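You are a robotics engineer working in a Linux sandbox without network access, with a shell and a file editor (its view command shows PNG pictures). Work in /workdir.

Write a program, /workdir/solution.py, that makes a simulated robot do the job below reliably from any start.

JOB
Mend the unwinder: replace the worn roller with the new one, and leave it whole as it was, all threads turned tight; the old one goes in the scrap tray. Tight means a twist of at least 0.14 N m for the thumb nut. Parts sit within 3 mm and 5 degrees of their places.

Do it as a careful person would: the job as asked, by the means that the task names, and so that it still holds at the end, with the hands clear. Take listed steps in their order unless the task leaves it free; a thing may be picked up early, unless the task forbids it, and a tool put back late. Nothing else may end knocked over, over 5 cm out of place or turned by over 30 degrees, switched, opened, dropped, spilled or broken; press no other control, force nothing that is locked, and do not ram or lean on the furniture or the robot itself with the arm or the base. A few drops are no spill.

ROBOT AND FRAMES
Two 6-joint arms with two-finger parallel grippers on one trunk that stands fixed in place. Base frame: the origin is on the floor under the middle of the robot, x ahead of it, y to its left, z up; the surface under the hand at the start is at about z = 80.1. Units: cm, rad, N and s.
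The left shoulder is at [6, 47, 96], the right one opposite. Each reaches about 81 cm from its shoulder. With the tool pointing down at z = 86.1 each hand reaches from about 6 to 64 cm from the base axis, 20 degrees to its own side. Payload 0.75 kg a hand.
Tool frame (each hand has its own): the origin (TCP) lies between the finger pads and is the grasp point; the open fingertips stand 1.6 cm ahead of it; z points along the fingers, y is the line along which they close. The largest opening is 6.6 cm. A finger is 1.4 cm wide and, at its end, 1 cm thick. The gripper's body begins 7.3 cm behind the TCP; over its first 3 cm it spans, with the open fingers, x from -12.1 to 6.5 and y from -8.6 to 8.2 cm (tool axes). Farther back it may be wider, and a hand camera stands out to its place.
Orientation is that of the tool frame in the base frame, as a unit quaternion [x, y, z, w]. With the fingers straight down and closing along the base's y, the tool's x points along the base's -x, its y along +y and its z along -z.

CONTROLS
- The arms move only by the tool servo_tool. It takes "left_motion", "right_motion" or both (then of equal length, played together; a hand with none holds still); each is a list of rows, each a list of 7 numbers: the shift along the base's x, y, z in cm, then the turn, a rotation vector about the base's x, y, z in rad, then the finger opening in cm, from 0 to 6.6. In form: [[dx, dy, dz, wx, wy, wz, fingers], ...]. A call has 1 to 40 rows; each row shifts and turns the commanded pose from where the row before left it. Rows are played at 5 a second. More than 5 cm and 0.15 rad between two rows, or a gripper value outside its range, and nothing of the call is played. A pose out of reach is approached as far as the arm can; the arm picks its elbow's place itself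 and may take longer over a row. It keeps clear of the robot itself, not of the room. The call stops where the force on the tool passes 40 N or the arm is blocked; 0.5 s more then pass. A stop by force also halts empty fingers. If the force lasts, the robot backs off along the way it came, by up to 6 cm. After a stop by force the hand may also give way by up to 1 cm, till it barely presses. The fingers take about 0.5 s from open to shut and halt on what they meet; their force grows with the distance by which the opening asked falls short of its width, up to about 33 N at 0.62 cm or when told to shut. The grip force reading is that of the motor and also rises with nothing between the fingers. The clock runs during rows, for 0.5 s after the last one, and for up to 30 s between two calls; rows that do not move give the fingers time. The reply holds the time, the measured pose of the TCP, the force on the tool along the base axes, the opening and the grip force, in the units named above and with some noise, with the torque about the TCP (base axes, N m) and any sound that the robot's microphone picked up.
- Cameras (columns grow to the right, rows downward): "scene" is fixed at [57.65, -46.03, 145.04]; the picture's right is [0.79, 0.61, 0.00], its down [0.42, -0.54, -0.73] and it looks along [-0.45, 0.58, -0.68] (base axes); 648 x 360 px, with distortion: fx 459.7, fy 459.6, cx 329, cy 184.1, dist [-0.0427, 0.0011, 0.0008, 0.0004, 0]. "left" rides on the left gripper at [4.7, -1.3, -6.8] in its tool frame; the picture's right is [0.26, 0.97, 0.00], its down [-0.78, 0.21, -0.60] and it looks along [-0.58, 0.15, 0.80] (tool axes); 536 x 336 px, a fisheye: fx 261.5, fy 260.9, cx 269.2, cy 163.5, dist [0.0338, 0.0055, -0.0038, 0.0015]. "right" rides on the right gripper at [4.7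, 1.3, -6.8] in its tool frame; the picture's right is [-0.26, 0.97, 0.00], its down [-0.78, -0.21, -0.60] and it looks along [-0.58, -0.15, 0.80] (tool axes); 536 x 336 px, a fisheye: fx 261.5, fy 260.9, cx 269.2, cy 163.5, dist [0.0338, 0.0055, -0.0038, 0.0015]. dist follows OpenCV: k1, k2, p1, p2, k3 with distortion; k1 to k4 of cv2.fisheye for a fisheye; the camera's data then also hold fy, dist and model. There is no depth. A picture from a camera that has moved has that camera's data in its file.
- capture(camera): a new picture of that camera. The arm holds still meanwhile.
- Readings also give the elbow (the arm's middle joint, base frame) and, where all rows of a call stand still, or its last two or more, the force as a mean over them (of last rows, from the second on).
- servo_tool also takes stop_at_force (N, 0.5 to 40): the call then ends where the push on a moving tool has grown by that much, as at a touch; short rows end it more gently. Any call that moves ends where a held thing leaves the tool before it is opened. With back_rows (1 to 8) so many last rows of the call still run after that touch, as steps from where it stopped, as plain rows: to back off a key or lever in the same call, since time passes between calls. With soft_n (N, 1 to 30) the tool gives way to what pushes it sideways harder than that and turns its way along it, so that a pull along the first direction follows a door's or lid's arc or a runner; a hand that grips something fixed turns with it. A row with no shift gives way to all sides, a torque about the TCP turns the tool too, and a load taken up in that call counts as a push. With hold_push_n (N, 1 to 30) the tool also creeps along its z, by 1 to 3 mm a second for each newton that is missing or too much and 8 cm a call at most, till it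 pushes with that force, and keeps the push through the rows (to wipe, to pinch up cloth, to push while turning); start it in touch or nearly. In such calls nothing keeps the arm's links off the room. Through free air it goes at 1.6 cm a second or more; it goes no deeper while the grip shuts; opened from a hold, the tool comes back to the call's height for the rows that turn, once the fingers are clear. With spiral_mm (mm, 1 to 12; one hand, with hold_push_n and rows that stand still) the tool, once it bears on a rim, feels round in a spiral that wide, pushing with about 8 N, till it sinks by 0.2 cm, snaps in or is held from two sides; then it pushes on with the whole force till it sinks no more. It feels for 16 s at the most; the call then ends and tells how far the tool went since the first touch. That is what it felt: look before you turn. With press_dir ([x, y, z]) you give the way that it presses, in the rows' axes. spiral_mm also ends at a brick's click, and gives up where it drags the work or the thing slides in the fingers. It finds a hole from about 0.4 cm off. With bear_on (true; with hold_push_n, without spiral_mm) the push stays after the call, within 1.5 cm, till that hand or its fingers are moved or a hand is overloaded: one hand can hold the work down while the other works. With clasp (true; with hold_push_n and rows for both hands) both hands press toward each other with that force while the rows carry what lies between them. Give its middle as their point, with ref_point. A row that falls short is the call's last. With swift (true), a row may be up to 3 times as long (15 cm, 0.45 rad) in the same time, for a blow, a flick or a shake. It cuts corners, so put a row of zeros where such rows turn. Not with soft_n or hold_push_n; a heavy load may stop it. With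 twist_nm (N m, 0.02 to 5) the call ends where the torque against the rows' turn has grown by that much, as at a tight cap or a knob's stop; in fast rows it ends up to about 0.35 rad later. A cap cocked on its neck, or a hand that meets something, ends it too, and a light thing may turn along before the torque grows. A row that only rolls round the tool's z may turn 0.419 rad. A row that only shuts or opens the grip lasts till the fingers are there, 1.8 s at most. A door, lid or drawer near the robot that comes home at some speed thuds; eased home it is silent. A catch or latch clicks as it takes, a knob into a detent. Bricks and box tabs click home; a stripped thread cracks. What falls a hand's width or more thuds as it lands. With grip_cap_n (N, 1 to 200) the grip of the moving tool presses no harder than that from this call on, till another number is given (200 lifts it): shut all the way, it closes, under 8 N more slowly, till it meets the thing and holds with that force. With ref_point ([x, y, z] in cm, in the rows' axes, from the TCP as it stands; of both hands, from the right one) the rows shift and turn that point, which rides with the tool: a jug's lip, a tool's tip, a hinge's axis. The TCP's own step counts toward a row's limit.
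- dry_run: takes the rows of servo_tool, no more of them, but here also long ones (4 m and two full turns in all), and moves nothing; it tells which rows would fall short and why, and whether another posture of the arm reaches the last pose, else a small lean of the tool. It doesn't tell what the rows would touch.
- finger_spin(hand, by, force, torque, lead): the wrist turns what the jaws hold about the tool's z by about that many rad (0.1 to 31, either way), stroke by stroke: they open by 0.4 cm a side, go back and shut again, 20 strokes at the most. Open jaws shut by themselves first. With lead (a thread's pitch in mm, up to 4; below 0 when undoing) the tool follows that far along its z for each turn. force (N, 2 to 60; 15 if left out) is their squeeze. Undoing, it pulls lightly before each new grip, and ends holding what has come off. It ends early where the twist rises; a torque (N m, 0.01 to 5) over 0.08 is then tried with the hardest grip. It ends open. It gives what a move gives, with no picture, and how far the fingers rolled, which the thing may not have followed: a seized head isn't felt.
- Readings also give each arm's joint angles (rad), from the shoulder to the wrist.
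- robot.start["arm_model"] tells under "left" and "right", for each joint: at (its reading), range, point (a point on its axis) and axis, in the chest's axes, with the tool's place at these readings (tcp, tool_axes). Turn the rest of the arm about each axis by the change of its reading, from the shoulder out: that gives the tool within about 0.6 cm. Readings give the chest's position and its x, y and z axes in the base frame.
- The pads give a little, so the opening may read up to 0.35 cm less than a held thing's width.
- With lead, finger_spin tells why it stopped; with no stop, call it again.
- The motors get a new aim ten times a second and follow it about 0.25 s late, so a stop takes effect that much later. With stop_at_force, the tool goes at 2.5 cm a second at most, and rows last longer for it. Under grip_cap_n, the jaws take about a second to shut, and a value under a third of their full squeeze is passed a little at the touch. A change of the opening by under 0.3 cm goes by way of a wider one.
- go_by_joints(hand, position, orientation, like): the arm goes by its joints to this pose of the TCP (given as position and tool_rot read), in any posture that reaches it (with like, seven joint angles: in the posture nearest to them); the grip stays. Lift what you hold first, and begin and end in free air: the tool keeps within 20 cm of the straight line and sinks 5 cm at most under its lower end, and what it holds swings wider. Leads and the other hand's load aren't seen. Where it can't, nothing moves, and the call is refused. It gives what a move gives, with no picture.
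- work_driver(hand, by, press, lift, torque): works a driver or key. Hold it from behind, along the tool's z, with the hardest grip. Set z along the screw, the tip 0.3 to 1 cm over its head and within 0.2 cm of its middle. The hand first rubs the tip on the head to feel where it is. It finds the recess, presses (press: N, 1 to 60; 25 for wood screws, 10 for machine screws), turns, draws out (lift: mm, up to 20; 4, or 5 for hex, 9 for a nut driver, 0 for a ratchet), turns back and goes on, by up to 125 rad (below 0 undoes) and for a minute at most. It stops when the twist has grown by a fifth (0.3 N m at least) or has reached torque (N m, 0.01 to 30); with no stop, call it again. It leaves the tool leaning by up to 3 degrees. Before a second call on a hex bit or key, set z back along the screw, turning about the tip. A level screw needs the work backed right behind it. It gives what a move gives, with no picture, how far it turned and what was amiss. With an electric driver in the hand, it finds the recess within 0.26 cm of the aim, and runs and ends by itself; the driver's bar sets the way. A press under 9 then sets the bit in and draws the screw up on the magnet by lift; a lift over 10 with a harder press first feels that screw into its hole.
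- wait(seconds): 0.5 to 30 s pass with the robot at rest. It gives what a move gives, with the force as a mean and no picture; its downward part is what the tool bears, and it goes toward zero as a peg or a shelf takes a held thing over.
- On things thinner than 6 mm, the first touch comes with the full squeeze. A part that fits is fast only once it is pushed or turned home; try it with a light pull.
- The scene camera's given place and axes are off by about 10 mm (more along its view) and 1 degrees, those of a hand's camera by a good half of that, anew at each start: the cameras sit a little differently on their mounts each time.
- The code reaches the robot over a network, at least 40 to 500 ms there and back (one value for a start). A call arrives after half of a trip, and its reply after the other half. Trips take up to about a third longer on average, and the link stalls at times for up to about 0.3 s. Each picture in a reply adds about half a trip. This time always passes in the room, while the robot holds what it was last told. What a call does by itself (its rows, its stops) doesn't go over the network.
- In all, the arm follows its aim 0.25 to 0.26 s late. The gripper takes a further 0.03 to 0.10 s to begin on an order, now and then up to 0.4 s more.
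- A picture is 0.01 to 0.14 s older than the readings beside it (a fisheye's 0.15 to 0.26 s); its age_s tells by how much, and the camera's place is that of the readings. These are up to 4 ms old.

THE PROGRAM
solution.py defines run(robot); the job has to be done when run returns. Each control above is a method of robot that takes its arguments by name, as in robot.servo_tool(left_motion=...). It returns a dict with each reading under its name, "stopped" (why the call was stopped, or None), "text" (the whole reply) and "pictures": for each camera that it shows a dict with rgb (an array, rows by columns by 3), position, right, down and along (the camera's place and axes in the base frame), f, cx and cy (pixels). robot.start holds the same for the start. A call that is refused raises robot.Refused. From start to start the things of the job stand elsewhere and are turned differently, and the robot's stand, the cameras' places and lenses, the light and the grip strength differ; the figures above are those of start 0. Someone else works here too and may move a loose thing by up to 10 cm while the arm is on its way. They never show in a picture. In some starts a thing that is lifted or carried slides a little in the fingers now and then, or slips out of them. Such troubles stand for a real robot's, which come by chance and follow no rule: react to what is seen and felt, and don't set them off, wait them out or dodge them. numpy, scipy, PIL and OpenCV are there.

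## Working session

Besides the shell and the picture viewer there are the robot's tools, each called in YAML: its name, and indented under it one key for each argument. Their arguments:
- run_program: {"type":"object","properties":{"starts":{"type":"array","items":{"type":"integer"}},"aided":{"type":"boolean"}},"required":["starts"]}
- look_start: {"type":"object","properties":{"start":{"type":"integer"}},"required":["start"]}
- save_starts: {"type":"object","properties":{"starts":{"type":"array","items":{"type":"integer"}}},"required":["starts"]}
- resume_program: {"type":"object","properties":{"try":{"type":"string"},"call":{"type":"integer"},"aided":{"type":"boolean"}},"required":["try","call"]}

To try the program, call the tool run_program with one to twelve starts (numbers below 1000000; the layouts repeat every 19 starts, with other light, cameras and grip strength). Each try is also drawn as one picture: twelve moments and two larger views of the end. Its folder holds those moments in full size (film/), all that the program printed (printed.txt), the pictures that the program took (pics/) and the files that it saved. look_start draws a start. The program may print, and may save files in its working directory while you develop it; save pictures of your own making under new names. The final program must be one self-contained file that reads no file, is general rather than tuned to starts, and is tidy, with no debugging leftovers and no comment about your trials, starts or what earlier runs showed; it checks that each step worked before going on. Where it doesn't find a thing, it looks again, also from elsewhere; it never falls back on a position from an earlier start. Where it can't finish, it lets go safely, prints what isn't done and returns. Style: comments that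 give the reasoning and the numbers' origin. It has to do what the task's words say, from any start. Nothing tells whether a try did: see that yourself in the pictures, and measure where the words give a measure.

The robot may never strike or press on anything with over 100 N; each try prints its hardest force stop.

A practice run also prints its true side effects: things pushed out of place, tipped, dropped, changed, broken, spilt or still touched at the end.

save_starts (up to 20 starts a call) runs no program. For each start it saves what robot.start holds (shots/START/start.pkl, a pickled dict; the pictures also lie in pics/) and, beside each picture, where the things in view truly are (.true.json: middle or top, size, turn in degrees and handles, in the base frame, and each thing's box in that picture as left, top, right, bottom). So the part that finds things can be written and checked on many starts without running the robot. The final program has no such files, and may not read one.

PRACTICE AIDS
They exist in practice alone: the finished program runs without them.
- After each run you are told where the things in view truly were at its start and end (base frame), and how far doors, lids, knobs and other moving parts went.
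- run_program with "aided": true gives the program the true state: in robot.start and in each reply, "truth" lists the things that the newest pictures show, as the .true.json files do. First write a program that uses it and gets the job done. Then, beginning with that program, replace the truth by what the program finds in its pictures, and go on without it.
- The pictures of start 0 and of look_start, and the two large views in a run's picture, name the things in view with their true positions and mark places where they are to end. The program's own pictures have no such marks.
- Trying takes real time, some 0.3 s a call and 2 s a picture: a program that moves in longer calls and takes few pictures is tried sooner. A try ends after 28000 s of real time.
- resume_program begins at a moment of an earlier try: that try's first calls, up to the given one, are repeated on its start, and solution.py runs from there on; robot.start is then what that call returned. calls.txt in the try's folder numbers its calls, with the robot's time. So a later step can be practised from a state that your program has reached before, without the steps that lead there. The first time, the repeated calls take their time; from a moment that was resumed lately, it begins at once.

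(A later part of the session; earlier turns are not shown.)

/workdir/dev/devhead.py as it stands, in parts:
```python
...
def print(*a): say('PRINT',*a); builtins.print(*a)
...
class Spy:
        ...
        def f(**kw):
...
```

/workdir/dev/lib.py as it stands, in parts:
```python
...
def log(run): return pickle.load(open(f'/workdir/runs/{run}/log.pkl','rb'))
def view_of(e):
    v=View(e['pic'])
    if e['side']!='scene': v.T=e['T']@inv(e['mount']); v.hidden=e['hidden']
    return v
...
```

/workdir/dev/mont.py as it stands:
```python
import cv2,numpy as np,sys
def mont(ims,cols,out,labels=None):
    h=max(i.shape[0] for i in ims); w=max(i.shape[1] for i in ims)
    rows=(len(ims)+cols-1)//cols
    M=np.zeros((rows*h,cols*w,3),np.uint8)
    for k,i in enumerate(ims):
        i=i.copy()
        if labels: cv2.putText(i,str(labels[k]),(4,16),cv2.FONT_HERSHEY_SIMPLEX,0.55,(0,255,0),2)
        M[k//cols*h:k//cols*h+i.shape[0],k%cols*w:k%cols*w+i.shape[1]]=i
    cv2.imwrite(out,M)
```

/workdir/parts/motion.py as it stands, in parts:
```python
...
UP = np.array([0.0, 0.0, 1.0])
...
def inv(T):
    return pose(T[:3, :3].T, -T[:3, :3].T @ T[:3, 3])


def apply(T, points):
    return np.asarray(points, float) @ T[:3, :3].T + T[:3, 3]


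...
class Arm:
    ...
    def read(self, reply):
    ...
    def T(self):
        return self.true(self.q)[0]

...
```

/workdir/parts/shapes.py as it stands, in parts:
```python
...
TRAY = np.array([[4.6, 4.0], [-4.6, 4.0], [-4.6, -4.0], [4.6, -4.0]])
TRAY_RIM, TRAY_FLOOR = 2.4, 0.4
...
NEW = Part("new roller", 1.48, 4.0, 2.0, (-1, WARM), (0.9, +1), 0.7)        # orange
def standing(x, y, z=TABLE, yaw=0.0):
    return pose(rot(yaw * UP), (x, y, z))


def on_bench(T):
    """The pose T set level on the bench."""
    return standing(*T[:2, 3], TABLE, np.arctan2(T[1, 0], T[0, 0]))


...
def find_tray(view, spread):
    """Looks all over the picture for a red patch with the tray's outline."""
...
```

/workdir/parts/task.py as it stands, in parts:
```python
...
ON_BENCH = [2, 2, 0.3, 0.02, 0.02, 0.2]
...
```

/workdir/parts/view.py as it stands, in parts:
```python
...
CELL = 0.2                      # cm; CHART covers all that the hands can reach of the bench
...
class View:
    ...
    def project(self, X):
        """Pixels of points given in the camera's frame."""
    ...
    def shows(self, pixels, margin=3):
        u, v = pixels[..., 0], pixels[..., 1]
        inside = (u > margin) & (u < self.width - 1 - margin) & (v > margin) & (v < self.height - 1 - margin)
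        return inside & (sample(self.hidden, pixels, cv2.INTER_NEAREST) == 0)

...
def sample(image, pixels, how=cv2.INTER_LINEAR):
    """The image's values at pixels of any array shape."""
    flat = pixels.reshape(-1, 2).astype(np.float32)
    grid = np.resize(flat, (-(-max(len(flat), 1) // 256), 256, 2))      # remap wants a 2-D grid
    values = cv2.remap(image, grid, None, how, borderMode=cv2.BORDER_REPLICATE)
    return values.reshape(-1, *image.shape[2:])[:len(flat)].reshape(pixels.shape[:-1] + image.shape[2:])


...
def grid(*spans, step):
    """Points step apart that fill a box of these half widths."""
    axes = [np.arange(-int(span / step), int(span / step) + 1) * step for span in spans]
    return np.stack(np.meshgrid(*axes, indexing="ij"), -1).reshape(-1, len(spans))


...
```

```bash
cd /workdir; cat dev/devhead.py dev/lib.py dev/see.py dev/o.sh dev/evalparts.py; ls runs
```

```text
# ======================= dev harness =======================
import pickle, time, functools, traceback, builtins
np.set_printoptions(precision=2,suppress=True,linewidth=220)
LOG=[]; OUT=open('out.txt','w'); STATE={'truth':{},'n':0,'t':0,'depth':0}
def say(*a): builtins.print(' '*STATE['depth']+' '.join(str(x) for x in a),file=OUT,flush=True)
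def print(*a): say('PRINT',*a); builtins.print(*a)
def truth(name): return STATE['truth'].get(name)
def note(r):
    for t in r.get('truth',[]):
        if 'centre' in t:
            o=STATE['truth'].get(t['name']); job=STATE.get('job'); held=job and job.hand and job.hand.held
            if o and np.linalg.norm(np.subtract(o['centre'],t['centre']))>1.0 and not (held and held.name in t['name']): say('   ** moved',t['name'],o['centre'],'->',t['centre'],'tilt',t.get('tilt'),'call',STATE['n'])
            STATE['truth'][t['name']]=t
class Spy:
    def __init__(s,r): s.r=r; s.start=r.start; s.Refused=r.Refused; note(r.start)
    def __getattr__(s,k):
        def f(**kw):
            try: r=getattr(s.r,k)(**kw)
            except s.Refused as e: say('   !! refused',k,str(e)[:150]); raise
            STATE['n']+=1; STATE['last']=r; STATE['t']=r.get('t',STATE['t']); note(r)
            if r.get('stopped'): say('   !! call',STATE['n'],'stopped:',r['stopped'][:150])
            for l in r.get('text','').split('\n'):
                if 'sound' in l.lower() or 'heard' in l.lower(): say('   !! call',STATE['n'],l[:150])
            if k=='capture' and kw['camera']=='scene': LOG.append(dict(n=STATE['n'],pic=r['pictures']['scene'],side='scene',truth=dict(STATE['truth'])))
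            return r
        return f
def tr(name):
    t=truth(name); return t and (t['centre'],t['yaw'],t['tilt'])
def wrap_method(cls,name,before=None,after=None):
    f=getattr(cls,name)
    def g(self,*a,**k):
        if before: before(self,*a,**k)
        STATE['depth']+=bool(before)
        try: r=f(self,*a,**k)
        finally: STATE['depth']-=bool(before)
        if after: after(self,r,*a,**k)
        return r
    setattr(cls,name,g)
def _look(self,v):
    LOG.append(dict(n=STATE['n'],pic=STATE['last']['pictures'][self.side],side=self.side,T=self.T,q=self.q,opening=self.opening,mount=self.mount,held=self.held and self.held.name,grasp=self.grasp,unw=self.unwinder,truth=dict(STATE['truth']),hidden=v.hidden))
    if self.held: say('look',len(LOG)-1,'grasp',self.grasp[:3,3],'lean',round(self.lean,3),'fit',STATE['fit'],'true',tr('thumb nut' if self.held is NUT else self.held.name))
wrap_method(Hand,'look',after=_look)
_locate=locate
def locate(*a,**k):
    f=_locate(*a,**k); STATE['fit']=(round(f.match,2),f.count); return f
def _sight(h,v):
    s=''
    if h.held: s=f'foot {apply(h.load,-h.held.height*UP)-h.spindle(0)}'
    say('sight',len(LOG)-1,'n',STATE['n'],h.side[0],STATE['fit'],h.unwinder[:2,3],'tilt',np.degrees(h.tilt[:2]).round(1),'lift',round(h.lift,2),'tcp',h.T[:3,3]-h.spindle(0),'st',round(h.stretch(h.T),1),s)
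wrap_method(Hand,'sight',after=_sight)
wrap_method(Hand,'on_spindle',after=lambda h,r,v,p,*a: say(' on_spindle',p.name,r and round(r,2),STATE['fit'],tr('thumb nut' if p is NUT else p.name)))
wrap_method(Hand,'check_grip',after=lambda h,r,p: p is NUT and abs(h.roll)>1 or say('grip',p.name,h.opening))
_settle=Hand.settle
def settle(h,goal,*a,**k):
    n=STATE['n']; _settle(h,goal,*a,**k); m=difference(h.T,goal)
    if STATE['n']-n>8: say('settle calls',STATE['n']-n,'miss',m[:3],np.degrees(m[3:]))
Hand.settle=settle
def short(x):
    return x.name if isinstance(x,(Part,Thing)) else x.side if isinstance(x,Hand) else '' if callable(x) or isinstance(x,list) else x
for name in [n for n in vars(Job) if callable(vars(Job)[n]) and n not in ('__init__','attempt','use','stroke','line_up','switch','choose','spindle','leads','wide_views','grip_nut','leave_nut','clear_hand')]:
    wrap_method(Job,name,before=lambda j,*a,name=name,**k: say('>',name,*[short(x) for x in a],'n',STATE['n'],'t',STATE['t']))
wrap_method(Job,'__init__',after=lambda j,r,*a: STATE.update(job=j))
def tname(p): return 'thumb nut' if p is NUT else p.name
wrap_method(Job,'spot',after=lambda j,r,p,c: say(' spotted',len(LOG)-1,j.hand.side[0],j.poses[p][:3,3],tr(tname(p))))
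wrap_method(Job,'free_spot',after=lambda j,r,h: say(' free',len(LOG)-1,j.hand.side[0],r-j.hand.spindle(0)))
def wrap_fn(name,after):
    f=globals()[name]
    def g(*a,**k):
        r=f(*a,**k); after(r,*a,**k); return r
    globals()[name]=g
wrap_fn('bare_place',lambda r,*a: say(' bare',len(LOG)-1,r))
wrap_fn('tray_filled',lambda r,*a: say(' filled',len(LOG)-1,round(r,3)))
wrap_method(Hand,'twist',after=lambda h,r,n: n>1 and say(' twist',round(r,3),'roll',round(h.roll,2),tr('thumb nut')))
_stroke=Job.stroke
def stroke(j,*a,**k):
    STATE['stroke']=True
    try: return _stroke(j,*a,**k)
    finally: STATE['stroke']=False
Job.stroke=stroke
def dump(): pickle.dump(LOG,open('log.pkl','wb'))
_run=run
def run(robot):
    try: main(Spy(robot))
    except Exception: say(traceback.format_exc())
    say('END',STATE['n'],STATE['t'],{k:tr(k) for k in ('thumb nut','new roller','worn roller','scrap tray','unwinder')})
    dump()
main=_run
import sys,pickle,glob,json,os,time
sys.path.insert(0,'/workdir/dev')
from mont import mont
PARTS=['motion','view','shapes','task']
for n in PARTS:
    f=f'/workdir/parts/{n}.py'
    if os.path.exists(f): exec(compile(open(f).read(),f,'exec'))
np.set_printoptions(precision=2,suppress=True,linewidth=200)
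def img(view,S=1,g=0.8): return cv2.resize((np.clip(view.rgb*0.85,0,1)**g*255).astype(np.uint8)[:,:,::-1],None,fx=S,fy=S,interpolation=cv2.INTER_CUBIC)
def dots(im,uv,S=1,col=(0,255,0),r=1):
    for p in uv:
        if np.isfinite(p).all() and abs(p).max()<5000: cv2.circle(im,tuple(np.round(((p+0.5)*S-0.5)*16).astype(int)),int(r*16),col,-1,cv2.LINE_AA,4)
def start(s): return pickle.load(open(f'/workdir/shots/{s}/start.pkl','rb'))
def things(s):
    T={}
    for c in ['scene','left','right']:
        for t in json.load(open(f'/workdir/shots/{s}/pics/000_{c}.true.json'))['things']:
            if 'centre' in t: T[t['name']]=t
    return T
def toolT(r,side): return pose(Rotation.from_quat(r[side+'_tool_rot']).as_matrix(),r[side+'_position'])
def truth(r,name):
    for t in r.get('truth',[]):
        if t['name']==name and 'centre' in t: return t
def log(run): return pickle.load(open(f'/workdir/runs/{run}/log.pkl','rb'))
def view_of(e):
    v=View(e['pic'])
    if e['side']!='scene': v.T=e['T']@inv(e['mount']); v.hidden=e['hidden']
    return v
def draw(im,v,shape,T,S=1,col=(0,255,0)):
    C=inv(v.T)@T; o=shape(inv(C)[:3,3]); dots(im,v.project(apply(C,o.points)),S,col)
import sys
exec(open('/workdir/dev/lib.py').read())
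run=sys.argv[1]; L=log(run); ims=[]; idx=[int(a) for a in sys.argv[2:]]
for i in idx:
    e=L[i]; v=view_of(e); im=img(v)
    if e['side']!='scene': im[cv2.morphologyEx(v.hidden,cv2.MORPH_GRADIENT,np.ones((2,2)))>0]=(255,128,0)
    ims.append(im)
mont(ims,2 if len(ims)<5 else 3,'/workdir/view/a.png',idx)
#!/bin/bash
# o.sh run [grep -v pattern]
sed 's/\([^ ]\)  */\1 /g; s/\[ /[/g; s/ \]/]/g' /workdir/runs/$1/out.txt | grep -Ev "${2:-^$}" | cut -c1-210
import sys
exec(open('/workdir/dev/lib.py').read())
_bf=best_fit; ALL=[]
def best_fit(fits,m,c):
    ALL[:]=fits; return _bf(fits,m,c)
def looks(v,part,T):
    hull=cv2.convexHull(v.project(apply(inv(v.T)@T,part.hull())).astype(np.float32))
    m=np.zeros(v.hidden.shape,np.uint8); cv2.fillPoly(m,[np.round(hull[:,0]).astype(np.int32)],1)
    d=(cv2.distanceTransform(1-m,cv2.DIST_L2,3)-cv2.distanceTransform(m,cv2.DIST_L2,3))/v.scale(T[:3,3])
    ins=v.rgb[(d<-.25)&(v.hidden==0)]; out=v.rgb[(d>.3)&(d<1.)&(v.hidden==0)]
    if len(ins)<5 or len(out)<5: return None
    return np.median(ins,axis=0),np.percentile(ins.mean(1),[15,85]),np.percentile(out.min(1),[30,50,70])
R=[]
for run in sys.argv[1:]:
    for i,e in enumerate(log(run)):
        if e['side']!='scene' and (e['held'] or e['T'][2,3]<93.5): continue
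        v=view_of(e)
        for part,name in ((NUT,'thumb nut'),(WORN,'worn roller'),(NEW,'new roller')):
            t=e['truth'].get(name)
            if not t: continue
            c=np.array(t['centre']); bench=c[2]<82.2
            f=part.find(v,ON_BENCH)
            cen=lambda f: apply(f.T,-part.height/2*UP)
            for a in ALL:
                if a.match<.68 or a.count<30: continue
                near=np.linalg.norm((cen(a)-c)[:2])<3.5 and bench
                good=near and abs(abs(a.T[2,2])-abs(np.cos(np.radians(t['tilt']))))<.5
                l=looks(v,part,a.T)
                if l: R.append((name[:4],'T' if good else 'N' if near else 'F',run[-7:],i,e['side'][0],'up' if abs(a.T[2,2])>.5 else 'lie',round(a.match,2),cen(a)[:2].round(),*l))
pickle.dump(R,open('/workdir/dev/R.pkl','wb'))
002_start0
003_start0
004_start0
005_start0
006_start0
007_start19
007_start4
008_start0
008_start25
008_start30
008_start9
009_start0
010_start0
011_start0
011_start2
012_start0
012_start2
013_start1
013_start9
014_start1
015_start1
015_start18
015_start2
015_start9
016_start1
017_start1
018_start0
018_start12
018_start13
018_start14
018_start2
018_start4
018_start7
018_start8
019_start14
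019_start2
019_start31
019_start38
020_start60
020_start61
020_start62
020_start64
020_start65
020_start66
020_start68
020_start69
020_start70
020_start73
020_start74
020_start75
```

```bash
cd /workdir; cp -r parts dev/parts_v3; dev/o.sh 020_start64 '^ *sight' | head -60; echo; for r in 020_start6* 020_start7*; do :; done; for d in runs/020_*; do echo $d $(grep 'on_spindle nut' $d/out.txt | head -12 | sed 's/.*on_spindle nut \([^ ]*\) .*(\[[^,]*, [^,]*, \([^]]*\)\].*/\1(\2)/' | tr '\n' ' '); done
```

```text
> nut_off n 0 t 0
 > visit n 0 t 0
  on_spindle nut 7.51 (0.92, 66) ([34.2, -8.3, 86.8], -90.0, 0)
  on_spindle nut 7.5 (0.95, 66) ([34.2, -8.3, 86.8], -90.0, 0)
  on_spindle nut 7.53 (0.77, 66) ([34.2, -8.3, 86.8], -90.0, 0)
  on_spindle nut 7.55 (0.65, 66) ([34.2, -8.3, 86.8], -90.0, 0)
 settle calls 14 miss [-0.02 0. -0.12] [-0.31 0.26 -0.11]
  on_spindle nut 7.7 (0.65, 66) ([34.2, -8.3, 86.9], -62.0, 0)
 settle calls 17 miss [0.03 0.01 0.16] [0.24 -0.24 0.04]
  on_spindle nut 7.82 (0.67, 66) ([34.1, -8.4, 87.0], -33.0, 0)
  on_spindle nut 7.94 (0.74, 66) ([34.1, -8.4, 87.1], -3.0, 0)
  on_spindle nut 8.06 (0.74, 66) ([34.1, -8.4, 87.2], 25.0, 0)
  on_spindle nut 8.16 (0.76, 66) ([34.1, -8.4, 87.3], 55.0, 0)
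 > free_spot n 97 t 165.6
   bare 11 (array([31. , -19.6, 80.]), np.float64(3.3526109228480423))
   bare 13 (array([36. , 9.8, 80.]), np.float64(5.5))
  free 13 l [2.26 17.65 0.]
 > pull_off nut 8.155696172988868 [36. 9.8 81.4] n 107 t 190.4
  > visit left n 107 t 190.4
  grip nut 2.68
  look 18 grasp [-0.01 0. 0.67] lean 0.248 fit (0.88, 50) true ([34.1, -8.4, 87.3], 55.0, 0)
     ** moved worn roller [34.1, -8.4, 84.0] -> [34.3, -8.2, 85.5] tilt 8 call 122
 > put_down [36. 9.8 80.] n 122 t 212.3
     ** moved worn roller [34.3, -8.2, 85.5] -> [34.7, 8.1, 85.3] tilt 7 call 123
     ** moved unwinder [36.1, -3.5, 84.6] -> [38.4, 11.5, 84.4] tilt 7 call 123
     ** moved worn roller [34.7, 8.1, 85.3] -> [34.2, 7.9, 84.0] tilt 1 call 124
     !! call 124 stopped: stopped in row 11 (left hand): the force on the tool passed its limit at 60 N (the readings are from after the stop); the commanded pose is now the me
PRINT the left hand was stopped: stopped in row 11 (left hand): the force on the tool passed its limit at 60 N (the readings are from after the stop); the commanded pose is now the measured one; trying again
   ** moved worn roller [34.2, 7.9, 84.0] -> [34.0, 8.6, 84.7] tilt 4 call 125
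PRINT the left hand is held back; trying again
PRINT the left hand is held back; trying again
PRINT Giving up, as the left hand is held back. Not done: taking the thumb nut off; putting the worn roller in the scrap tray; fitting the new roller; doing the thumb nut up tight.
> free_spot n 128 t 229.8
    ** moved worn roller [33.4, 9.4, 86.6] -> [29.5, 9.0, 86.3] tilt 10 call 130
    ** moved unwinder [37.5, 12.2, 85.3] -> [33.9, 11.4, 85.1] tilt 10 call 130
    !! call 130 stopped: stopped in row 9 (left hand): the force on the tool passed its limit at 40 N (the readings are from after the stop); the commanded pose is now the mea
PRINT the left hand was stopped: stopped in row 9 (left hand): the force on the tool passed its limit at 40 N (the readings are from after the stop); the commanded pose is now the measured one; trying again
> free_spot n 131 t 235.4
    ** moved worn roller [29.5, 9.3, 86.4] -> [26.4, 9.2, 86.3] tilt 11 call 133
    ** moved unwinder [33.9, 11.6, 85.2] -> [30.9, 11.2, 85.1] tilt 11 call 133
    !! call 133 stopped: stopped in row 9 (left hand): the force on the tool passed its limit at 40 N (the readings are from after the stop); the commanded pose is now the mea
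PRINT the left hand was stopped: stopped in row 9 (left hand): the force on the tool passed its limit at 40 N (the readings are from after the stop); the commanded pose is now the measured one; trying again
> free_spot n 134 t 241.0
    ** moved worn roller [26.5, 9.4, 86.6] -> [23.9, 9.1, 86.7] tilt 14 call 136
    ** moved unwinder [31.1, 11.3, 85.3] -> [28.6, 10.7, 85.4] tilt 14 call 136
    !! call 136 stopped: stopped in row 8 (left hand): the force on the tool passed its limit at 40 N (the readings are from after the stop); the commanded pose is now the mea
PRINT the left hand was stopped: stopped in row 8 (left hand): the force on the tool passed its limit at 40 N (the readings are from after the stop); the commanded pose is now the measured one; trying again
> free_spot n 137 t 246.3
    ** moved worn roller [23.9, 9.3, 86.8] -> [22.0, 9.1, 87.0] tilt 15 call 139
    ** moved unwinder [28.6, 10.8, 85.5] -> [26.8, 10.2, 85.6] tilt 15 call 139
    !! call 139 stopped: stopped in row 8 (left hand): the force on the tool passed its limit at 40 N (the readings are from after the stop); the commanded pose is now the mea
Traceback (most recent call last):
  File "solution.py", line 1422, in run
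    try: main(Spy(robot))
         ~~~~^^^^^^^^^^^^
  File "solution.py", line 1337, in run
    job.attempt(job.hand.park)
    ~~~~~~~~~~~^^^^^^^^^^^^^^^
  File "solution.py", line 1015, in attempt
    self.clear_hand()

runs/020_start60 7.49(86.8) 7.48(86.8) 7.48(86.8) 7.49(86.8) 7.61(86.9) 7.72(87.0) 7.81(87.1) 7.92(87.2) 8.04(87.3) 8.12(87.4) None(80.7) 8.06(87.4)
runs/020_start61 7.43(86.8) 7.41(86.8) 7.45(86.8) 7.45(86.8) 7.56(86.9) 7.67(87.0) 7.79(87.1) 7.89(87.2) 8.0(87.3) 8.08(87.4) 8.07(87.4) None(80.7)
runs/020_start62 7.46(86.8) 7.45(86.8) 7.47(86.8) 7.48(86.8) 7.6(86.9) 7.7(87.0) 7.81(87.1) 7.92(87.2) 8.02(87.3) 8.14(87.4) None(80.7) 8.11(87.4)
runs/020_start64 7.51(86.8) 7.5(86.8) 7.53(86.8) 7.55(86.8) 7.7(86.9) 7.82(87.0) 7.94(87.1) 8.06(87.2) 8.16(87.3)
runs/020_start65 7.78(86.8) 7.76(86.8) 7.51(86.8) 7.51(86.8) 7.62(86.9) 7.74(87.0) 7.85(87.1) 7.96(87.2) 8.07(87.3) 8.11(87.4) None(80.7) 8.18(87.4)
runs/020_start66 7.46(86.8) 7.45(86.8) 7.47(86.8) 7.49(86.8) 7.58(86.9) 7.68(87.0) 7.78(87.1) 7.89(87.2) 8.01(87.3) 8.08(87.4) 8.08(87.4) None(80.7)
runs/020_start68 7.46(86.8) 7.48(86.8) 7.48(86.8) 7.5(86.8) 7.62(86.9) 7.71(87.0) 7.82(87.1) 7.93(87.2) 8.03(87.3) 8.13(87.4) None(80.7) 8.12(87.4)
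runs/020_start69 7.41(86.8) 7.43(86.8) 7.48(86.8) 7.49(86.8) 7.59(86.9) 7.7(87.0) 7.81(87.1) 7.91(87.2) 8.02(87.3) 8.04(87.4) 8.05(87.4) None(80.7)
runs/020_start70 7.36(86.8) 7.39(86.8) 7.43(86.8) 7.42(86.8) 7.54(86.9) 7.65(87.0) 7.77(87.1) 7.87(87.2) 7.99(87.3) 8.05(87.4) 8.07(87.4) None(80.7)
runs/020_start73 7.51(86.8) 7.52(86.8) 7.53(86.8) 7.53(86.8) 7.66(86.9) 7.79(87.0) 7.9(87.1) 8.0(87.2) 8.12(87.3) 8.12(87.3) 8.19(87.4) None(80.7)
runs/020_start74 7.43(86.8) 7.44(86.8) 7.47(86.8) 7.46(86.8) 7.57(86.9) 7.68(87.0) 7.79(87.1) 7.9(87.2) 8.0(87.3) 8.1(87.4) 8.1(87.4) None(80.7)
runs/020_start75 7.46(86.8) 7.46(86.8) 7.47(86.8) 7.47(86.8) 7.58(86.9) 7.68(87.0) 7.79(87.1) 7.89(87.2) 8.01(87.3) 8.09(87.4) 8.04(87.4)
```

```bash
cd /workdir; dev/o.sh 020_start75 '^$' | sed -n 40,110p | cut -c1-190
```

```text
 > spot scrap tray n 116 t 221.6
  sight 21 n 121 r (0.83, 165) [44.09 6.89] tilt [-1. 1.9] lift 0.19 tcp [-4.24 -3.14 16.98] st 57.5 
  spotted 22 r [52.39 -3.97 80.65] ([53.0, -4.0, 81.2], -90.0, 0)
  filled 22 0.0
 > visit right n 124 t 241.1
  sight 23 n 127 r (0.79, 119) [44.1 6.91] tilt [-1. 1.9] lift 0.12 tcp [-2.16 -2.75 12.17] st 58.4 
  on_spindle worn roller 6.02 (0.67, 78) ([44.2, 6.6, 84.0], -90.0, 0)
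 > pull_off worn roller 6.0 [52.39 -3.97 84.4] n 127 t 246.4
  > visit right n 127 t 246.4
   sight 24 n 130 r (0.8, 121) [44.09 6.89] tilt [-1.1 1.9] lift 0.1 tcp [-2.18 -2.66 12.87] st 58.5 
  sight 25 n 133 r (0.77, 118) [44.26 6.64] tilt [-1. 2.1] lift -0.07 tcp [-0.33 0.02 8.3] st 57.9 
PRINT the right hand doesn't see the unwinder; trying again
> worn_to_tray n 139 t 265.5
 > spot scrap tray n 139 t 265.5
  sight 27 n 142 r (0.84, 158) [44.04 6.85] tilt [-0.9 1.8] lift 0.1 tcp [-3.95 -2.31 17.65] st 58.3 
  spotted 28 r [52.4 -3.94 80.58] ([53.0, -4.0, 81.2], -90.0, 0)
  filled 28 0.0
 > visit right n 145 t 274.3
  sight 29 n 148 r (0.76, 118) [44.05 6.9] tilt [-1. 1.8] lift 0.05 tcp [-2.32 -2.86 12.25] st 58.4 
  on_spindle worn roller 5.97 (0.68, 78) ([44.2, 6.6, 84.0], -90.0, 0)
 > pull_off worn roller 6.0 [52.4 -3.94 84.4] n 148 t 280.2
  > visit right n 148 t 280.2
   sight 30 n 151 r (0.79, 121) [44.03 6.88] tilt [-1. 1.9] lift 0.08 tcp [-2.18 -2.69 12.84] st 58.5 
  sight 31 n 154 r (0.73, 119) [44.07 6.68] tilt [-0.9 2.] lift -0.07 tcp [-0.34 0.06 8.57] st 58.3 
  sight 32 n 158 r (0.72, 100) [44.33 6.72] tilt [-1.4 3.2] lift -0.02 tcp [-0.46 -0.16 5.74] st 57.7 
  sight 33 n 163 r (0.71, 91) [44.32 6.71] tilt [-1.5 3.2] lift -0.04 tcp [-0.09 -0.17 5.47] st 57.4 
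  grip worn roller 2.86
  look 34 grasp [-0.49 -0.01 -0.69] lean 0.442 fit (0.88, 60) true ([44.2, 6.6, 84.0], -89.0, 0)
 > spot scrap tray n 166 t 303.5
  look 35 grasp [-0.49 -0.01 -0.69] lean 0.442 fit (0.4, 60) true ([45.7, -3.1, 91.6], -93.0, 18)
  spotted 35 r [52.8 -4.51 80.06] ([53.0, -4.0, 81.2], -90.0, 0)
 > put_down [52.8 -4.51 80.4] n 169 t 307.7
  look 36 grasp [-0.49 -0.01 -0.69] lean 0.442 fit (0.29, 58) true ([53.4, -3.8, 82.7], -94.0, 17)
PRINT something is in the way of the worn roller; trying again
> free_spot n 174 t 323.8
 look 37 grasp [-0.49 -0.01 -0.69] lean 0.442 fit (0.43, 61) true ([24.7, -1.1, 106.9], -82.0, 9)
  bare 37 (array([40.2, -1.4, 80.]), np.float64(2.60768096208106))
 free 37 r [-4.12 -8.11 0.]
> put_down [40.2 -1.4 80.] n 177 t 331.7
 look 38 grasp [-0.49 -0.01 -0.69] lean 0.442 fit (0.42, 60) true ([40.5, -0.8, 82.1], -83.0, 4)
PRINT something is in the way of the worn roller; trying again
> free_spot n 182 t 350.1
 look 39 grasp [-0.49 -0.01 -0.69] lean 0.442 fit (0.43, 60) true ([24.5, -1.4, 106.9], -82.0, 6)
  bare 39 (array([40.2, -1.4, 80.]), np.float64(2.6))
 free 39 r [-4.12 -8.11 0.]
> put_down [40.2 -1.4 80.] n 185 t 356.6
 look 40 grasp [-0.49 -0.01 -0.69] lean 0.442 fit (0.32, 59) true ([40.3, -1.1, 82.2], -83.0, 8)
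PRINT Giving up, as something is in the way of the worn roller. Not done: putting the worn roller in the scrap tray; fitting the new roller; doing the thumb nut up tight.
> free_spot n 190 t 375.0
 look 41 grasp [-0.49 -0.01 -0.69] lean 0.442 fit (0.42, 60) true ([24.1, -1.8, 106.4], -79.0, 22)
  bare 41 (array([40.2, -1.4, 80.]), np.float64(2.60768096208106))
 free 41 r [-4.12 -8.11 0.]
> put_down [40.2 -1.4 80.] n 193 t 381.4
 look 42 grasp [-0.49 -0.01 -0.69] lean 0.442 fit (0.17, 60) true ([39.9, -1.6, 82.5], -78.0, 30)
PRINT something is in the way of the worn roller; trying again
> free_spot n 198 t 399.6
 look 43 grasp [-0.49 -0.01 -0.69] lean 0.442 fit (0.32, 59) true ([23.7, -2.6, 106.8], -70.0, 48)
  bare 43 (array([40.2, -1.4, 80.]), np.float64(2.60768096208106))
 free 43 r [-4.12 -8.11 0.]
> put_down [40.2 -1.4 80.] n 201 t 406.1
 look 44 grasp [-0.49 -0.01 -0.69] lean 0.442 fit (0.15, 60) true ([39.4, -2.3, 82.3], -67.0, 55)
END 209 433.1 {'thumb nut': ([41.1, 24.7, 80.7], 111.0, 0), 'new roller': ([43.5, -5.4, 82.0], -95.0, 0), 'worn roller': ([39.2, -2.6, 81.4], -36.0, 90), 'scrap tray': ([53.5, -3.6, 81.2], -
```

```bash
cd /workdir; for d in runs/020_* runs/019_*; do echo $d; grep -E 'look [0-9]+ grasp|grip ' $d/out.txt | sed 's/  */ /g; s/\[ /[/g' | awk '/grip/{printf "\n   %s:", $2; next} {gsub(/[][(),]/," "); printf " (%s %s l%s m%s)", $4,$6,$8,$10}'; echo; done 2>&1 | cut -c1-230 | head -90
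```

```text
runs/020_start60

   nut: (-0.11 0.66 l0.155 m0.86) (-0.14 0.71 l0.158 m0.98)
   worn: (-0.01 -0.39 l-0.001 m0.72) (-0.01 -0.38 l-0.002 m0.9) (-0.05 -0.31 l0.015 m0.86)
   new: (-0.08 -0.41 l-0.006 m0.98) (-0.1 -0.38 l-0.002 m0.91) (-0.1 -0.39 l-0.002 m0.91) (-0.08 -0.41 l-0.005 m0.98)
   nut: (-0. 0.53 l0.139 m1.0) (0.01 0.51 l0.13 m0.92) (0.01 0.52 l0.134 m0.94) (0.01 0.52 l0.128 m1.0)
runs/020_start61

   nut: (-0.05 0.5 l-0.009 m0.94) (-0.06 0.51 l0.001 m1.0)
   worn: (-0.32 -0.5 l0.293 m0.82) (-0.34 -0.48 l0.282 m0.9) (-0.33 -0.5 l0.285 m0.78)
   new: (-0. -0.34 l-0.0 m1.0) (-0.01 -0.33 l0.001 m1.0) (-0.01 -0.33 l-0.0 m0.98) (-0.01 -0.32 l0.001 m0.96)
   nut: (0.02 0.44 l-0.003 m0.98) (0.05 0.79 l-0.009 m1.0) (0.04 0.8 l-0.012 m0.98) (0.03 0.83 l-0.02 m0.98)
runs/020_start62

   nut: (0.01 0.52 l0.007 m0.9) (-0. 0.54 l0.012 m1.0)
   worn: (-0.35 -0.73 l0.299 m0.85) (-0.34 -0.74 l0.29 m0.8) (-0.36 -0.7 l0.306 m0.87)
   new: (-0.07 -0.38 l0.12 m0.9) (-0.07 -0.4 l0.119 m0.98) (-0.06 -0.4 l0.119 m0.98) (-0.06 -0.4 l0.118 m0.97)
   nut: (0.02 0.44 l0.01 m1.0) (0.03 0.43 l0.006 m0.96) (0.02 0.44 l-0.001 m0.96) (0.02 0.43 l-0.003 m1.0) (0.03 0.43 l0.008 m0.96)
runs/020_start64

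   nut: (-0.01 0.67 l0.248 m0.88)
runs/020_start65

   nut: (0. 0.44 l-0.002 m0.88) (-0.01 0.46 l0.005 m1.0)
   nut: (0.1 0.45 l0.01 m1.0) (0.06 0.53 l-0.02 m0.92) (0.07 0.5 l-0.014 m0.9) (0.06 0.53 l-0.027 m0.86)
runs/020_start66

   nut: (0.07 0.55 l-0.006 m0.88) (0.06 0.56 l0.003 m1.0)
   worn: (-0.02 -0.42 l-0.001 m0.74) (-0. -0.41 l0.034 m0.8) (0.1 -0.33 l0.055 m0.66)
   new: (0. -0.5 l-0.004 m1.0) (0.01 -0.28 l-0.007 m1.0) (0. -0.27 l-0.006 m1.0) (0.02 -0.3 l-0.008 m1.0)
   nut: (-0.01 0.37 l0.002 m1.0) (0. 0.37 l0.001 m0.98) (0.02 0.31 l-0.008 m0.98) (0.02 0.32 l-0.011 m0.96)
runs/020_start68

   nut: (-0.02 0.68 l-0.013 m0.86) (0.02 0.62 l0.012 m1.0)
   worn: (-0.01 -0.44 l0.004 m0.77) (-0.09 -0.28 l0.014 m0.88) (-0.07 -0.35 l0.004 m0.7)
   new: (-0.03 -0.52 l-0.002 m1.0) (-0.04 -0.5 l-0.001 m1.0) (-0.04 -0.5 l-0.001 m0.98) (-0.03 -0.53 l-0.003 m1.0)
   nut: (-0.02 0.39 l0.003 m1.0) (-0.03 0.41 l-0.0 m0.94) (-0.01 0.38 l-0.008 m0.86) (-0.03 0.37 l0.002 m0.96)
runs/020_start69

   nut: (-0.02 0.44 l-0.005 m0.86) (-0. 0.42 l0.007 m0.98)
   worn: (-0.48 -0.42 l0.448 m0.75) (-0.49 -0.4 l0.441 m0.8) (-0.48 -0.41 l0.447 m0.85)
   new: (-0.3 -0.55 l0.278 m0.78) (-0.27 -0.52 l0.277 m0.75) (-0.27 -0.52 l0.276 m0.75) (-0.28 -0.52 l0.275 m0.75)
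   nut: (0.07 0.37 l0.005 m1.0) (0.06 0.39 l0.001 m0.96) (0.07 0.36 l-0.009 m1.0) (0.06 0.39 l-0.007 m1.0)
runs/020_start70

   nut: (0.06 0.32 l0.011 m0.78) (0.01 0.76 l0.008 m0.98)
   worn: (0.01 -0.4 l0.003 m0.86) (0.07 0.79 l-0.026 m0.93) (0.03 0.83 l-0.02 m0.79)
   new: (-0. -0.5 l0.002 m0.98) (-0.02 -0.46 l0.005 m0.96) (-0.02 -0.47 l0.005 m0.95) (-0.02 -0.47 l0.004 m0.96) (-0.01 -0.48 l0.005 m0.98)
   nut: (0.01 0.38 l-0.003 m0.98) (0.02 0.37 l-0.022 m0.94) (0.03 0.36 l-0.037 m0.92) (0.03 0.39 l-0.041 m0.9)
runs/020_start73

   nut: (-0.14 0.37 l0.281 m0.92) (-0.13 0.35 l0.285 m1.0)
   worn: (-0.11 -0.63 l0.052 m0.62) (-0.16 -0.55 l0.06 m0.89) (-0.16 -0.55 l0.077 m0.81)
   new: (-0.09 -0.45 l0.073 m0.95) (-0.11 -0.42 l0.074 m0.88) (-0.11 -0.42 l0.074 m0.9) (-0.11 -0.42 l0.074 m0.88) (-0.09 -0.45 l0.071 m0.95)
   nut: (-0.13 0.5 l0.304 m0.98) (-0.14 0.52 l0.3 m0.98) (-0.13 0.51 l0.3 m1.0) (-0.12 0.5 l0.301 m1.0) (-0.12 0.51 l0.292 m0.98)
runs/020_start74

   nut: (-0.08 0.43 l0.001 m0.88) (-0.08 0.45 l0.002 m0.98)
   worn: (-0.09 -0.53 l0.081 m0.68) (-0.08 -0.51 l0.119 m0.69) (-0.13 -0.47 l0.081 m0.71)
   new: (-0.19 -0.46 l0.091 m1.0) (-0.21 -0.43 l0.095 m0.91) (-0.2 -0.43 l0.093 m0.95) (-0.21 -0.43 l0.094 m0.93) (-0.2 -0.43 l0.093 m0.96)
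   nut: (-0.07 0.38 l-0.002 m0.98) (-0.07 0.39 l-0.005 m0.96) (-0.07 0.39 l-0.008 m0.96) (-0.07 0.38 l-0.007 m0.92)
runs/020_start75

   nut: (0.04 0.57 l-0.014 m0.92) (0.05 0.58 l0.002 m1.0)
   worn: (-0.49 -0.69 l0.442 m0.88) (-0.49 -0.69 l0.442 m0.4) (-0.49 -0.69 l0.442 m0.29) (-0.49 -0.69 l0.442 m0.43) (-0.49 -0.69 l0.442 m0.42) (-0.49 -0.69 l0.442 m0.43) (-0.49 -0.69 l0.442 m0.32) (-0.49 -0.69 l0.442 m0.42) (-0.49
runs/019_start14

   nut: (-0.05 0.63 l-0.008 m0.94) (-0.04 0.61 l0.002 m1.0)
   worn: (-0.27 -0.5 l0.272 m0.93) (-0.38 -0.39 l0.256 m0.95) (-0.24 -0.28 l0.271 m0.85)
   new: (-0.06 -0.45 l0.002 m1.0) (0.08 0.15 l-0.007 m0.92) (0.02 0.27 l0.0 m1.0) (-0.03 0.36 l0.004 m1.0)
   nut: (0.02 0.45 l0.001 m1.0) (0. 0.49 l-0.021 m0.98) (0.01 0.48 l-0.013 m0.96) (0.02 0.47 l-0.022 m0.94)
runs/019_start2

   nut: (-0.27 0.53 l0.307 m0.9) (-0.26 0.52 l0.3 m1.0)
   worn: (-0.08 -0.4 l0.074 m0.81) (-0.14 -0.27 l0.081 m0.97) (-0.1 -0.35 l0.073 m0.74)
   new: (-0.03 -0.48 l0.088 m1.0) (-0.05 -0.44 l0.091 m1.0) (-0.05 -0.44 l0.09 m1.0) (-0.05 -0.45 l0.089 m1.0)
   nut: (-0.09 0.55 l0.328 m1.0) (-0.11 0.59 l0.323 m0.98) (-0.11 0.58 l0.322 m1.0) (-0.14 0.64 l0.308 m0.88)
runs/019_start31

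   nut: (0.1 0.48 l-0.006 m0.84) (0.07 0.53 l0.003 m1.0)
   worn: (-0.36 -0.37 l0.423 m0.88) (-0.37 -0.35 l0.414 m0.8) (-0.37 -0.35 l0.414 m0.29) (-0.38 -0.35 l0.411 m0.83) (-0.39 -0.31 l0.419 m0.98) (-0.36 -0.37 l0.411 m0.77) (-0.39 -0.33 l0.418 m0.92) (-0.38 -0.35 l0.413 m0.95) (-0.35
runs/019_start38

   nut: (-0.12 0.59 l-0.016 m0.78) (-0.12 0.62 l-0.008 m0.92)
   worn: (0.08 -0.57 l0.015 m0.77) (-0.03 -0.4 l0.022 m0.9) (0.02 -0.5 l0.006 m0.7)
   new: (-0.01 -0.48 l-0.013 m1.0) (-0.02 -0.46 l-0.01 m0.89) (-0.02 -0.46 l-0.011 m0.95) (-0.02 -0.45 l-0.011 m0.91)
   nut: (0.08 0.41 l0.012 m0.86) (0.04 0.44 l0.006 m0.98) (0.04 0.44 l0.01 m0.92) (0. 0.48 l0.016 m0.9)
```

```bash
cd /workdir; python3 dev/see.py 020_start75 34 35 36 37 42 43
```

```text
(no output)
```

View /workdir/view/a.png

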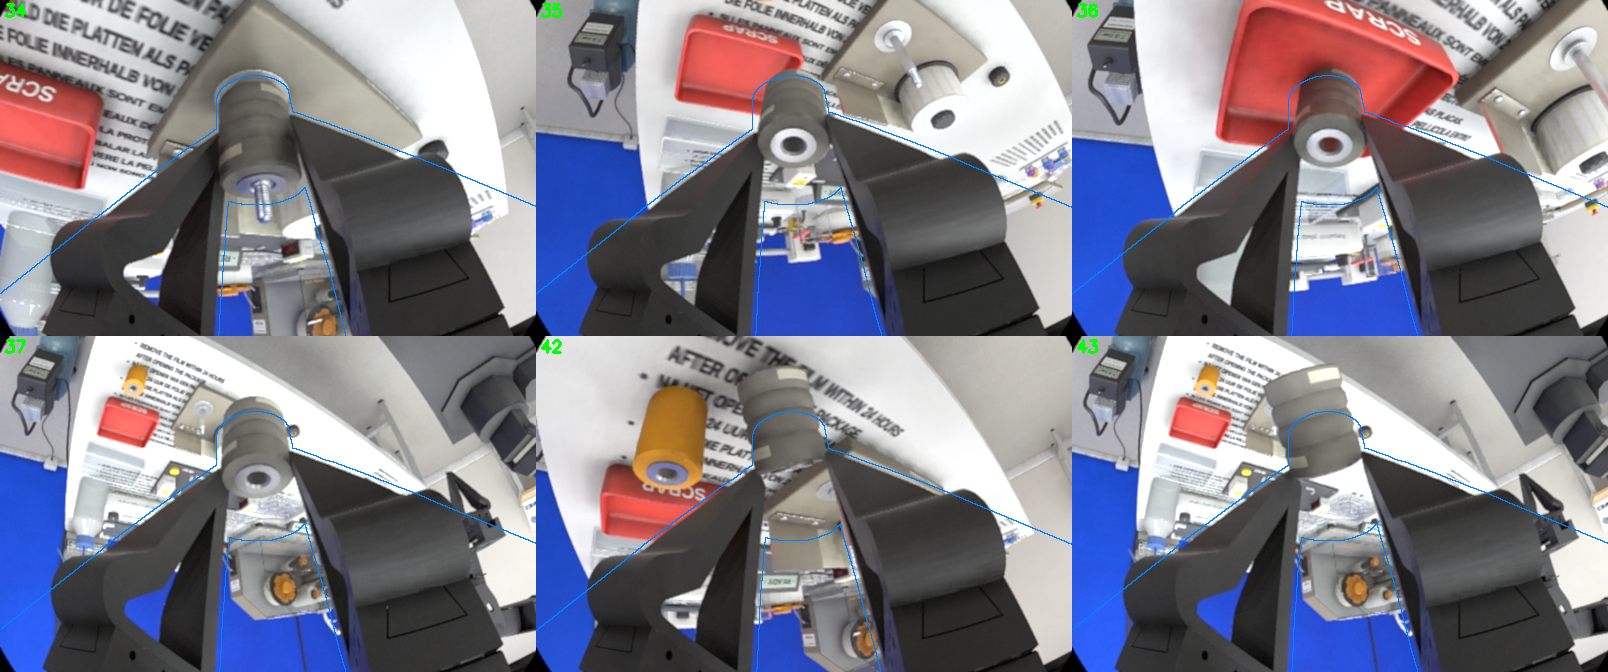

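```bash
cd /workdir; cat > dev/trays.py <<'E'
import sys,re
exec(open('/workdir/dev/lib.py').read())
ims=[];lab=[]
for run in sys.argv[1:]:
    L=log(run)
    for m in re.finditer(r'filled (\d+) ([\d.]+)',open(f'/workdir/runs/{run}/out.txt').read()):
        e=L[int(m[1])]; v=view_of(e); f=find_tray(v,ON_BENCH)
        c=v.project(apply(inv(v.T),f.T[:3,3]+UP)).round().astype(int)
        im=cv2.copyMakeBorder(e['pic']['rgb'][:,:,::-1],100,100,100,100,cv2.BORDER_CONSTANT)[c[1]+10:c[1]+190,c[0]+10:c[0]+190]
        ims.append(im); lab.append(f'{run[-2:]}:{m[1]} {m[2]}')
mont(ims,8,'/workdir/view/a.png',lab)
E
export OMP_NUM_THREADS=1; python3 dev/trays.py $(cd runs; ls -d 020_* 019_*)
```

```text
(no output)
```

View /workdir/view/a.png

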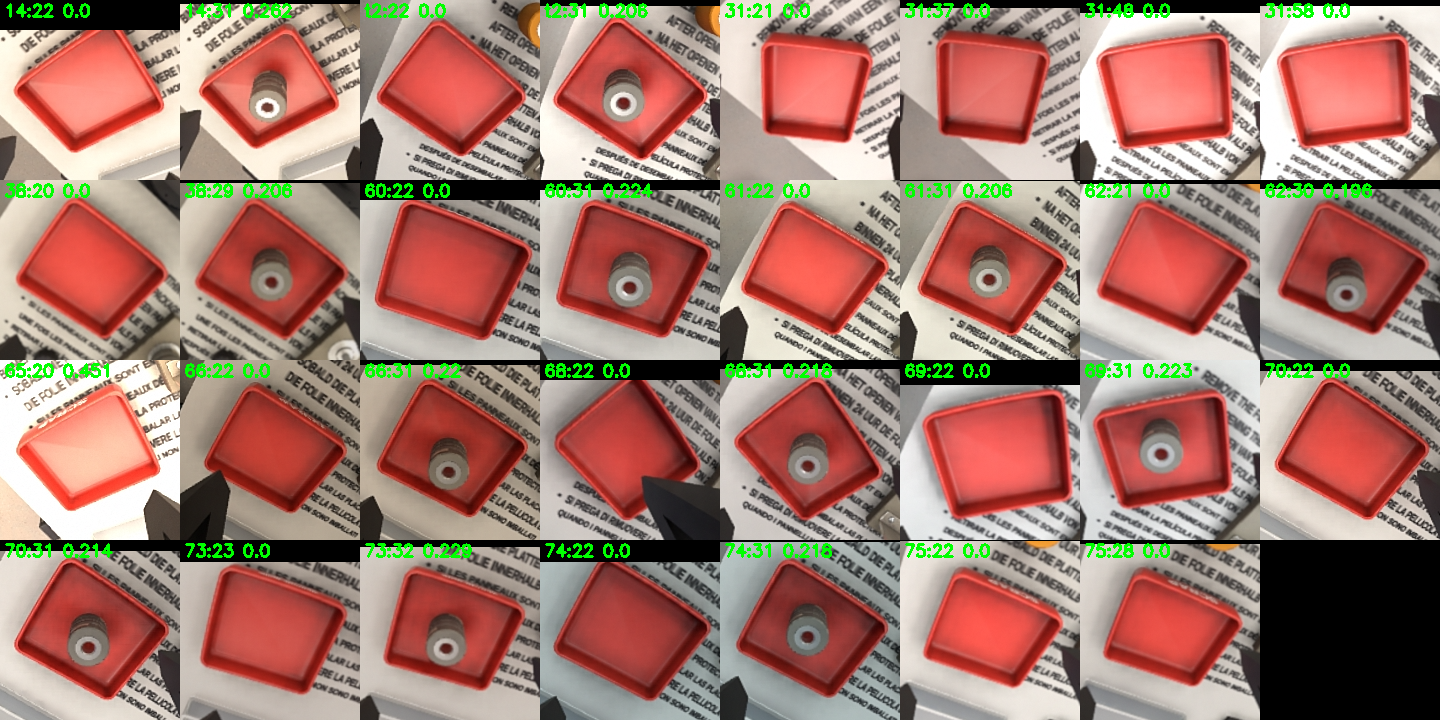

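```bash
cd /workdir; cat > dev/t1.py <<'E'
import sys,re
exec(open('/workdir/dev/lib.py').read())
def filled(view, tray):
    opening = np.insert(grid(*(TRAY[0] - 1.0), step=CELL), 2, TRAY_RIM, axis=1)
    pixels = view.project(apply(inv(view.T) @ tray, opening))
    red, green, _ = sample(view.rgb, pixels[view.shows(pixels)]).T
    return np.sum((green > 0.7 * red)&(red<0.85*np.percentile(red,75))) / len(pixels)
def inside(v,part,T):
    hull=cv2.convexHull(v.project(apply(inv(v.T)@T,part.hull())).astype(np.float32))
    m=np.zeros(v.hidden.shape,np.uint8); cv2.fillPoly(m,[np.round(hull[:,0]).astype(np.int32)],1)
    return np.median(v.rgb[(m>0)&(v.hidden==0)],axis=0)
for run in sys.argv[1:]:
    L=log(run); o=[]; txt=open(f'/workdir/runs/{run}/out.txt').read()
    for m in re.finditer(r'filled (\d+) ([\d.]+)',txt):
        e=L[int(m[1])]; v=view_of(e); f=find_tray(v,ON_BENCH); o.append(round(filled(v,on_bench(f.T)),3))
    c=[]
    for m in re.finditer(r'sight (\d+) .*\n *on_spindle (new|worn) roller (\S+) \(([\d.]+)',txt):
        if m[3]=='None': continue
        e=L[int(m[1])]; v=view_of(e); c.append((m[2],m[4],inside(v,NEW,standing(*e['unw'][:2,3],86))))
    print(run,o,*[f'{a} {b} {x}' for a,b,x in c[:3]])
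E
export OMP_NUM_THREADS=1; python3 dev/t1.py $(cd runs; ls -d 020_* 019_*) | sed 's/np.float64//g'; python3 dev/see.py 020_start65 3 12 21 23 
```

```text
019_start14 [(0.0), (0.225)] worn 0.86 [0.65 0.61 0.56] new 1.0 [0.98 0.69 0.33]
019_start2 [(0.0), (0.168)] worn 0.82 [0.56 0.54 0.52] new 0.97 [0.77 0.64 0.24]
019_start31 [(0.0), (0.0), (0.0), (0.0)] worn 0.99 [0.59 0.58 0.55]
019_start38 [(0.0), (0.171)] worn 0.71 [0.63 0.61 0.58] new 1.0 [1.05 0.73 0.29]
020_start60 [(0.0), (0.172)] worn 0.69 [0.63 0.61 0.58] new 1.0 [0.98 0.69 0.25]
020_start61 [(0.0), (0.181)] worn 0.71 [0.55 0.53 0.5 ] new 1.0 [1.   0.67 0.22]
020_start62 [(0.0), (0.17)] worn 0.67 [0.53 0.53 0.51] new 1.0 [1.03 0.71 0.31]
020_start64 []
020_start65 [(0.0)] new 0.55 [0.88 0.78 0.65]
020_start66 [(0.0), (0.194)] worn 0.78 [0.61 0.59 0.56] new 1.0 [0.9  0.7  0.24]
020_start68 [(0.0), (0.172)] worn 0.72 [0.62 0.6  0.58] new 1.0 [0.91 0.7  0.26]
020_start69 [(0.0), (0.184)] worn 0.62 [0.53 0.52 0.49] new 1.0 [1.02 0.72 0.33]
020_start70 [(0.0), (0.185)] worn 0.81 [0.57 0.58 0.55] new 1.0 [0.85 0.66 0.25]
020_start73 [(0.0), (0.184)] worn 0.65 [0.6  0.58 0.55] new 0.97 [0.89 0.64 0.26]
020_start74 [(0.0), (0.193)] worn 0.73 [0.59 0.58 0.56] new 0.97 [0.89 0.63 0.23]
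020_start75 [(0.0), (0.0)] worn 0.67 [0.57 0.56 0.54] worn 0.68 [0.57 0.56 0.54]
```

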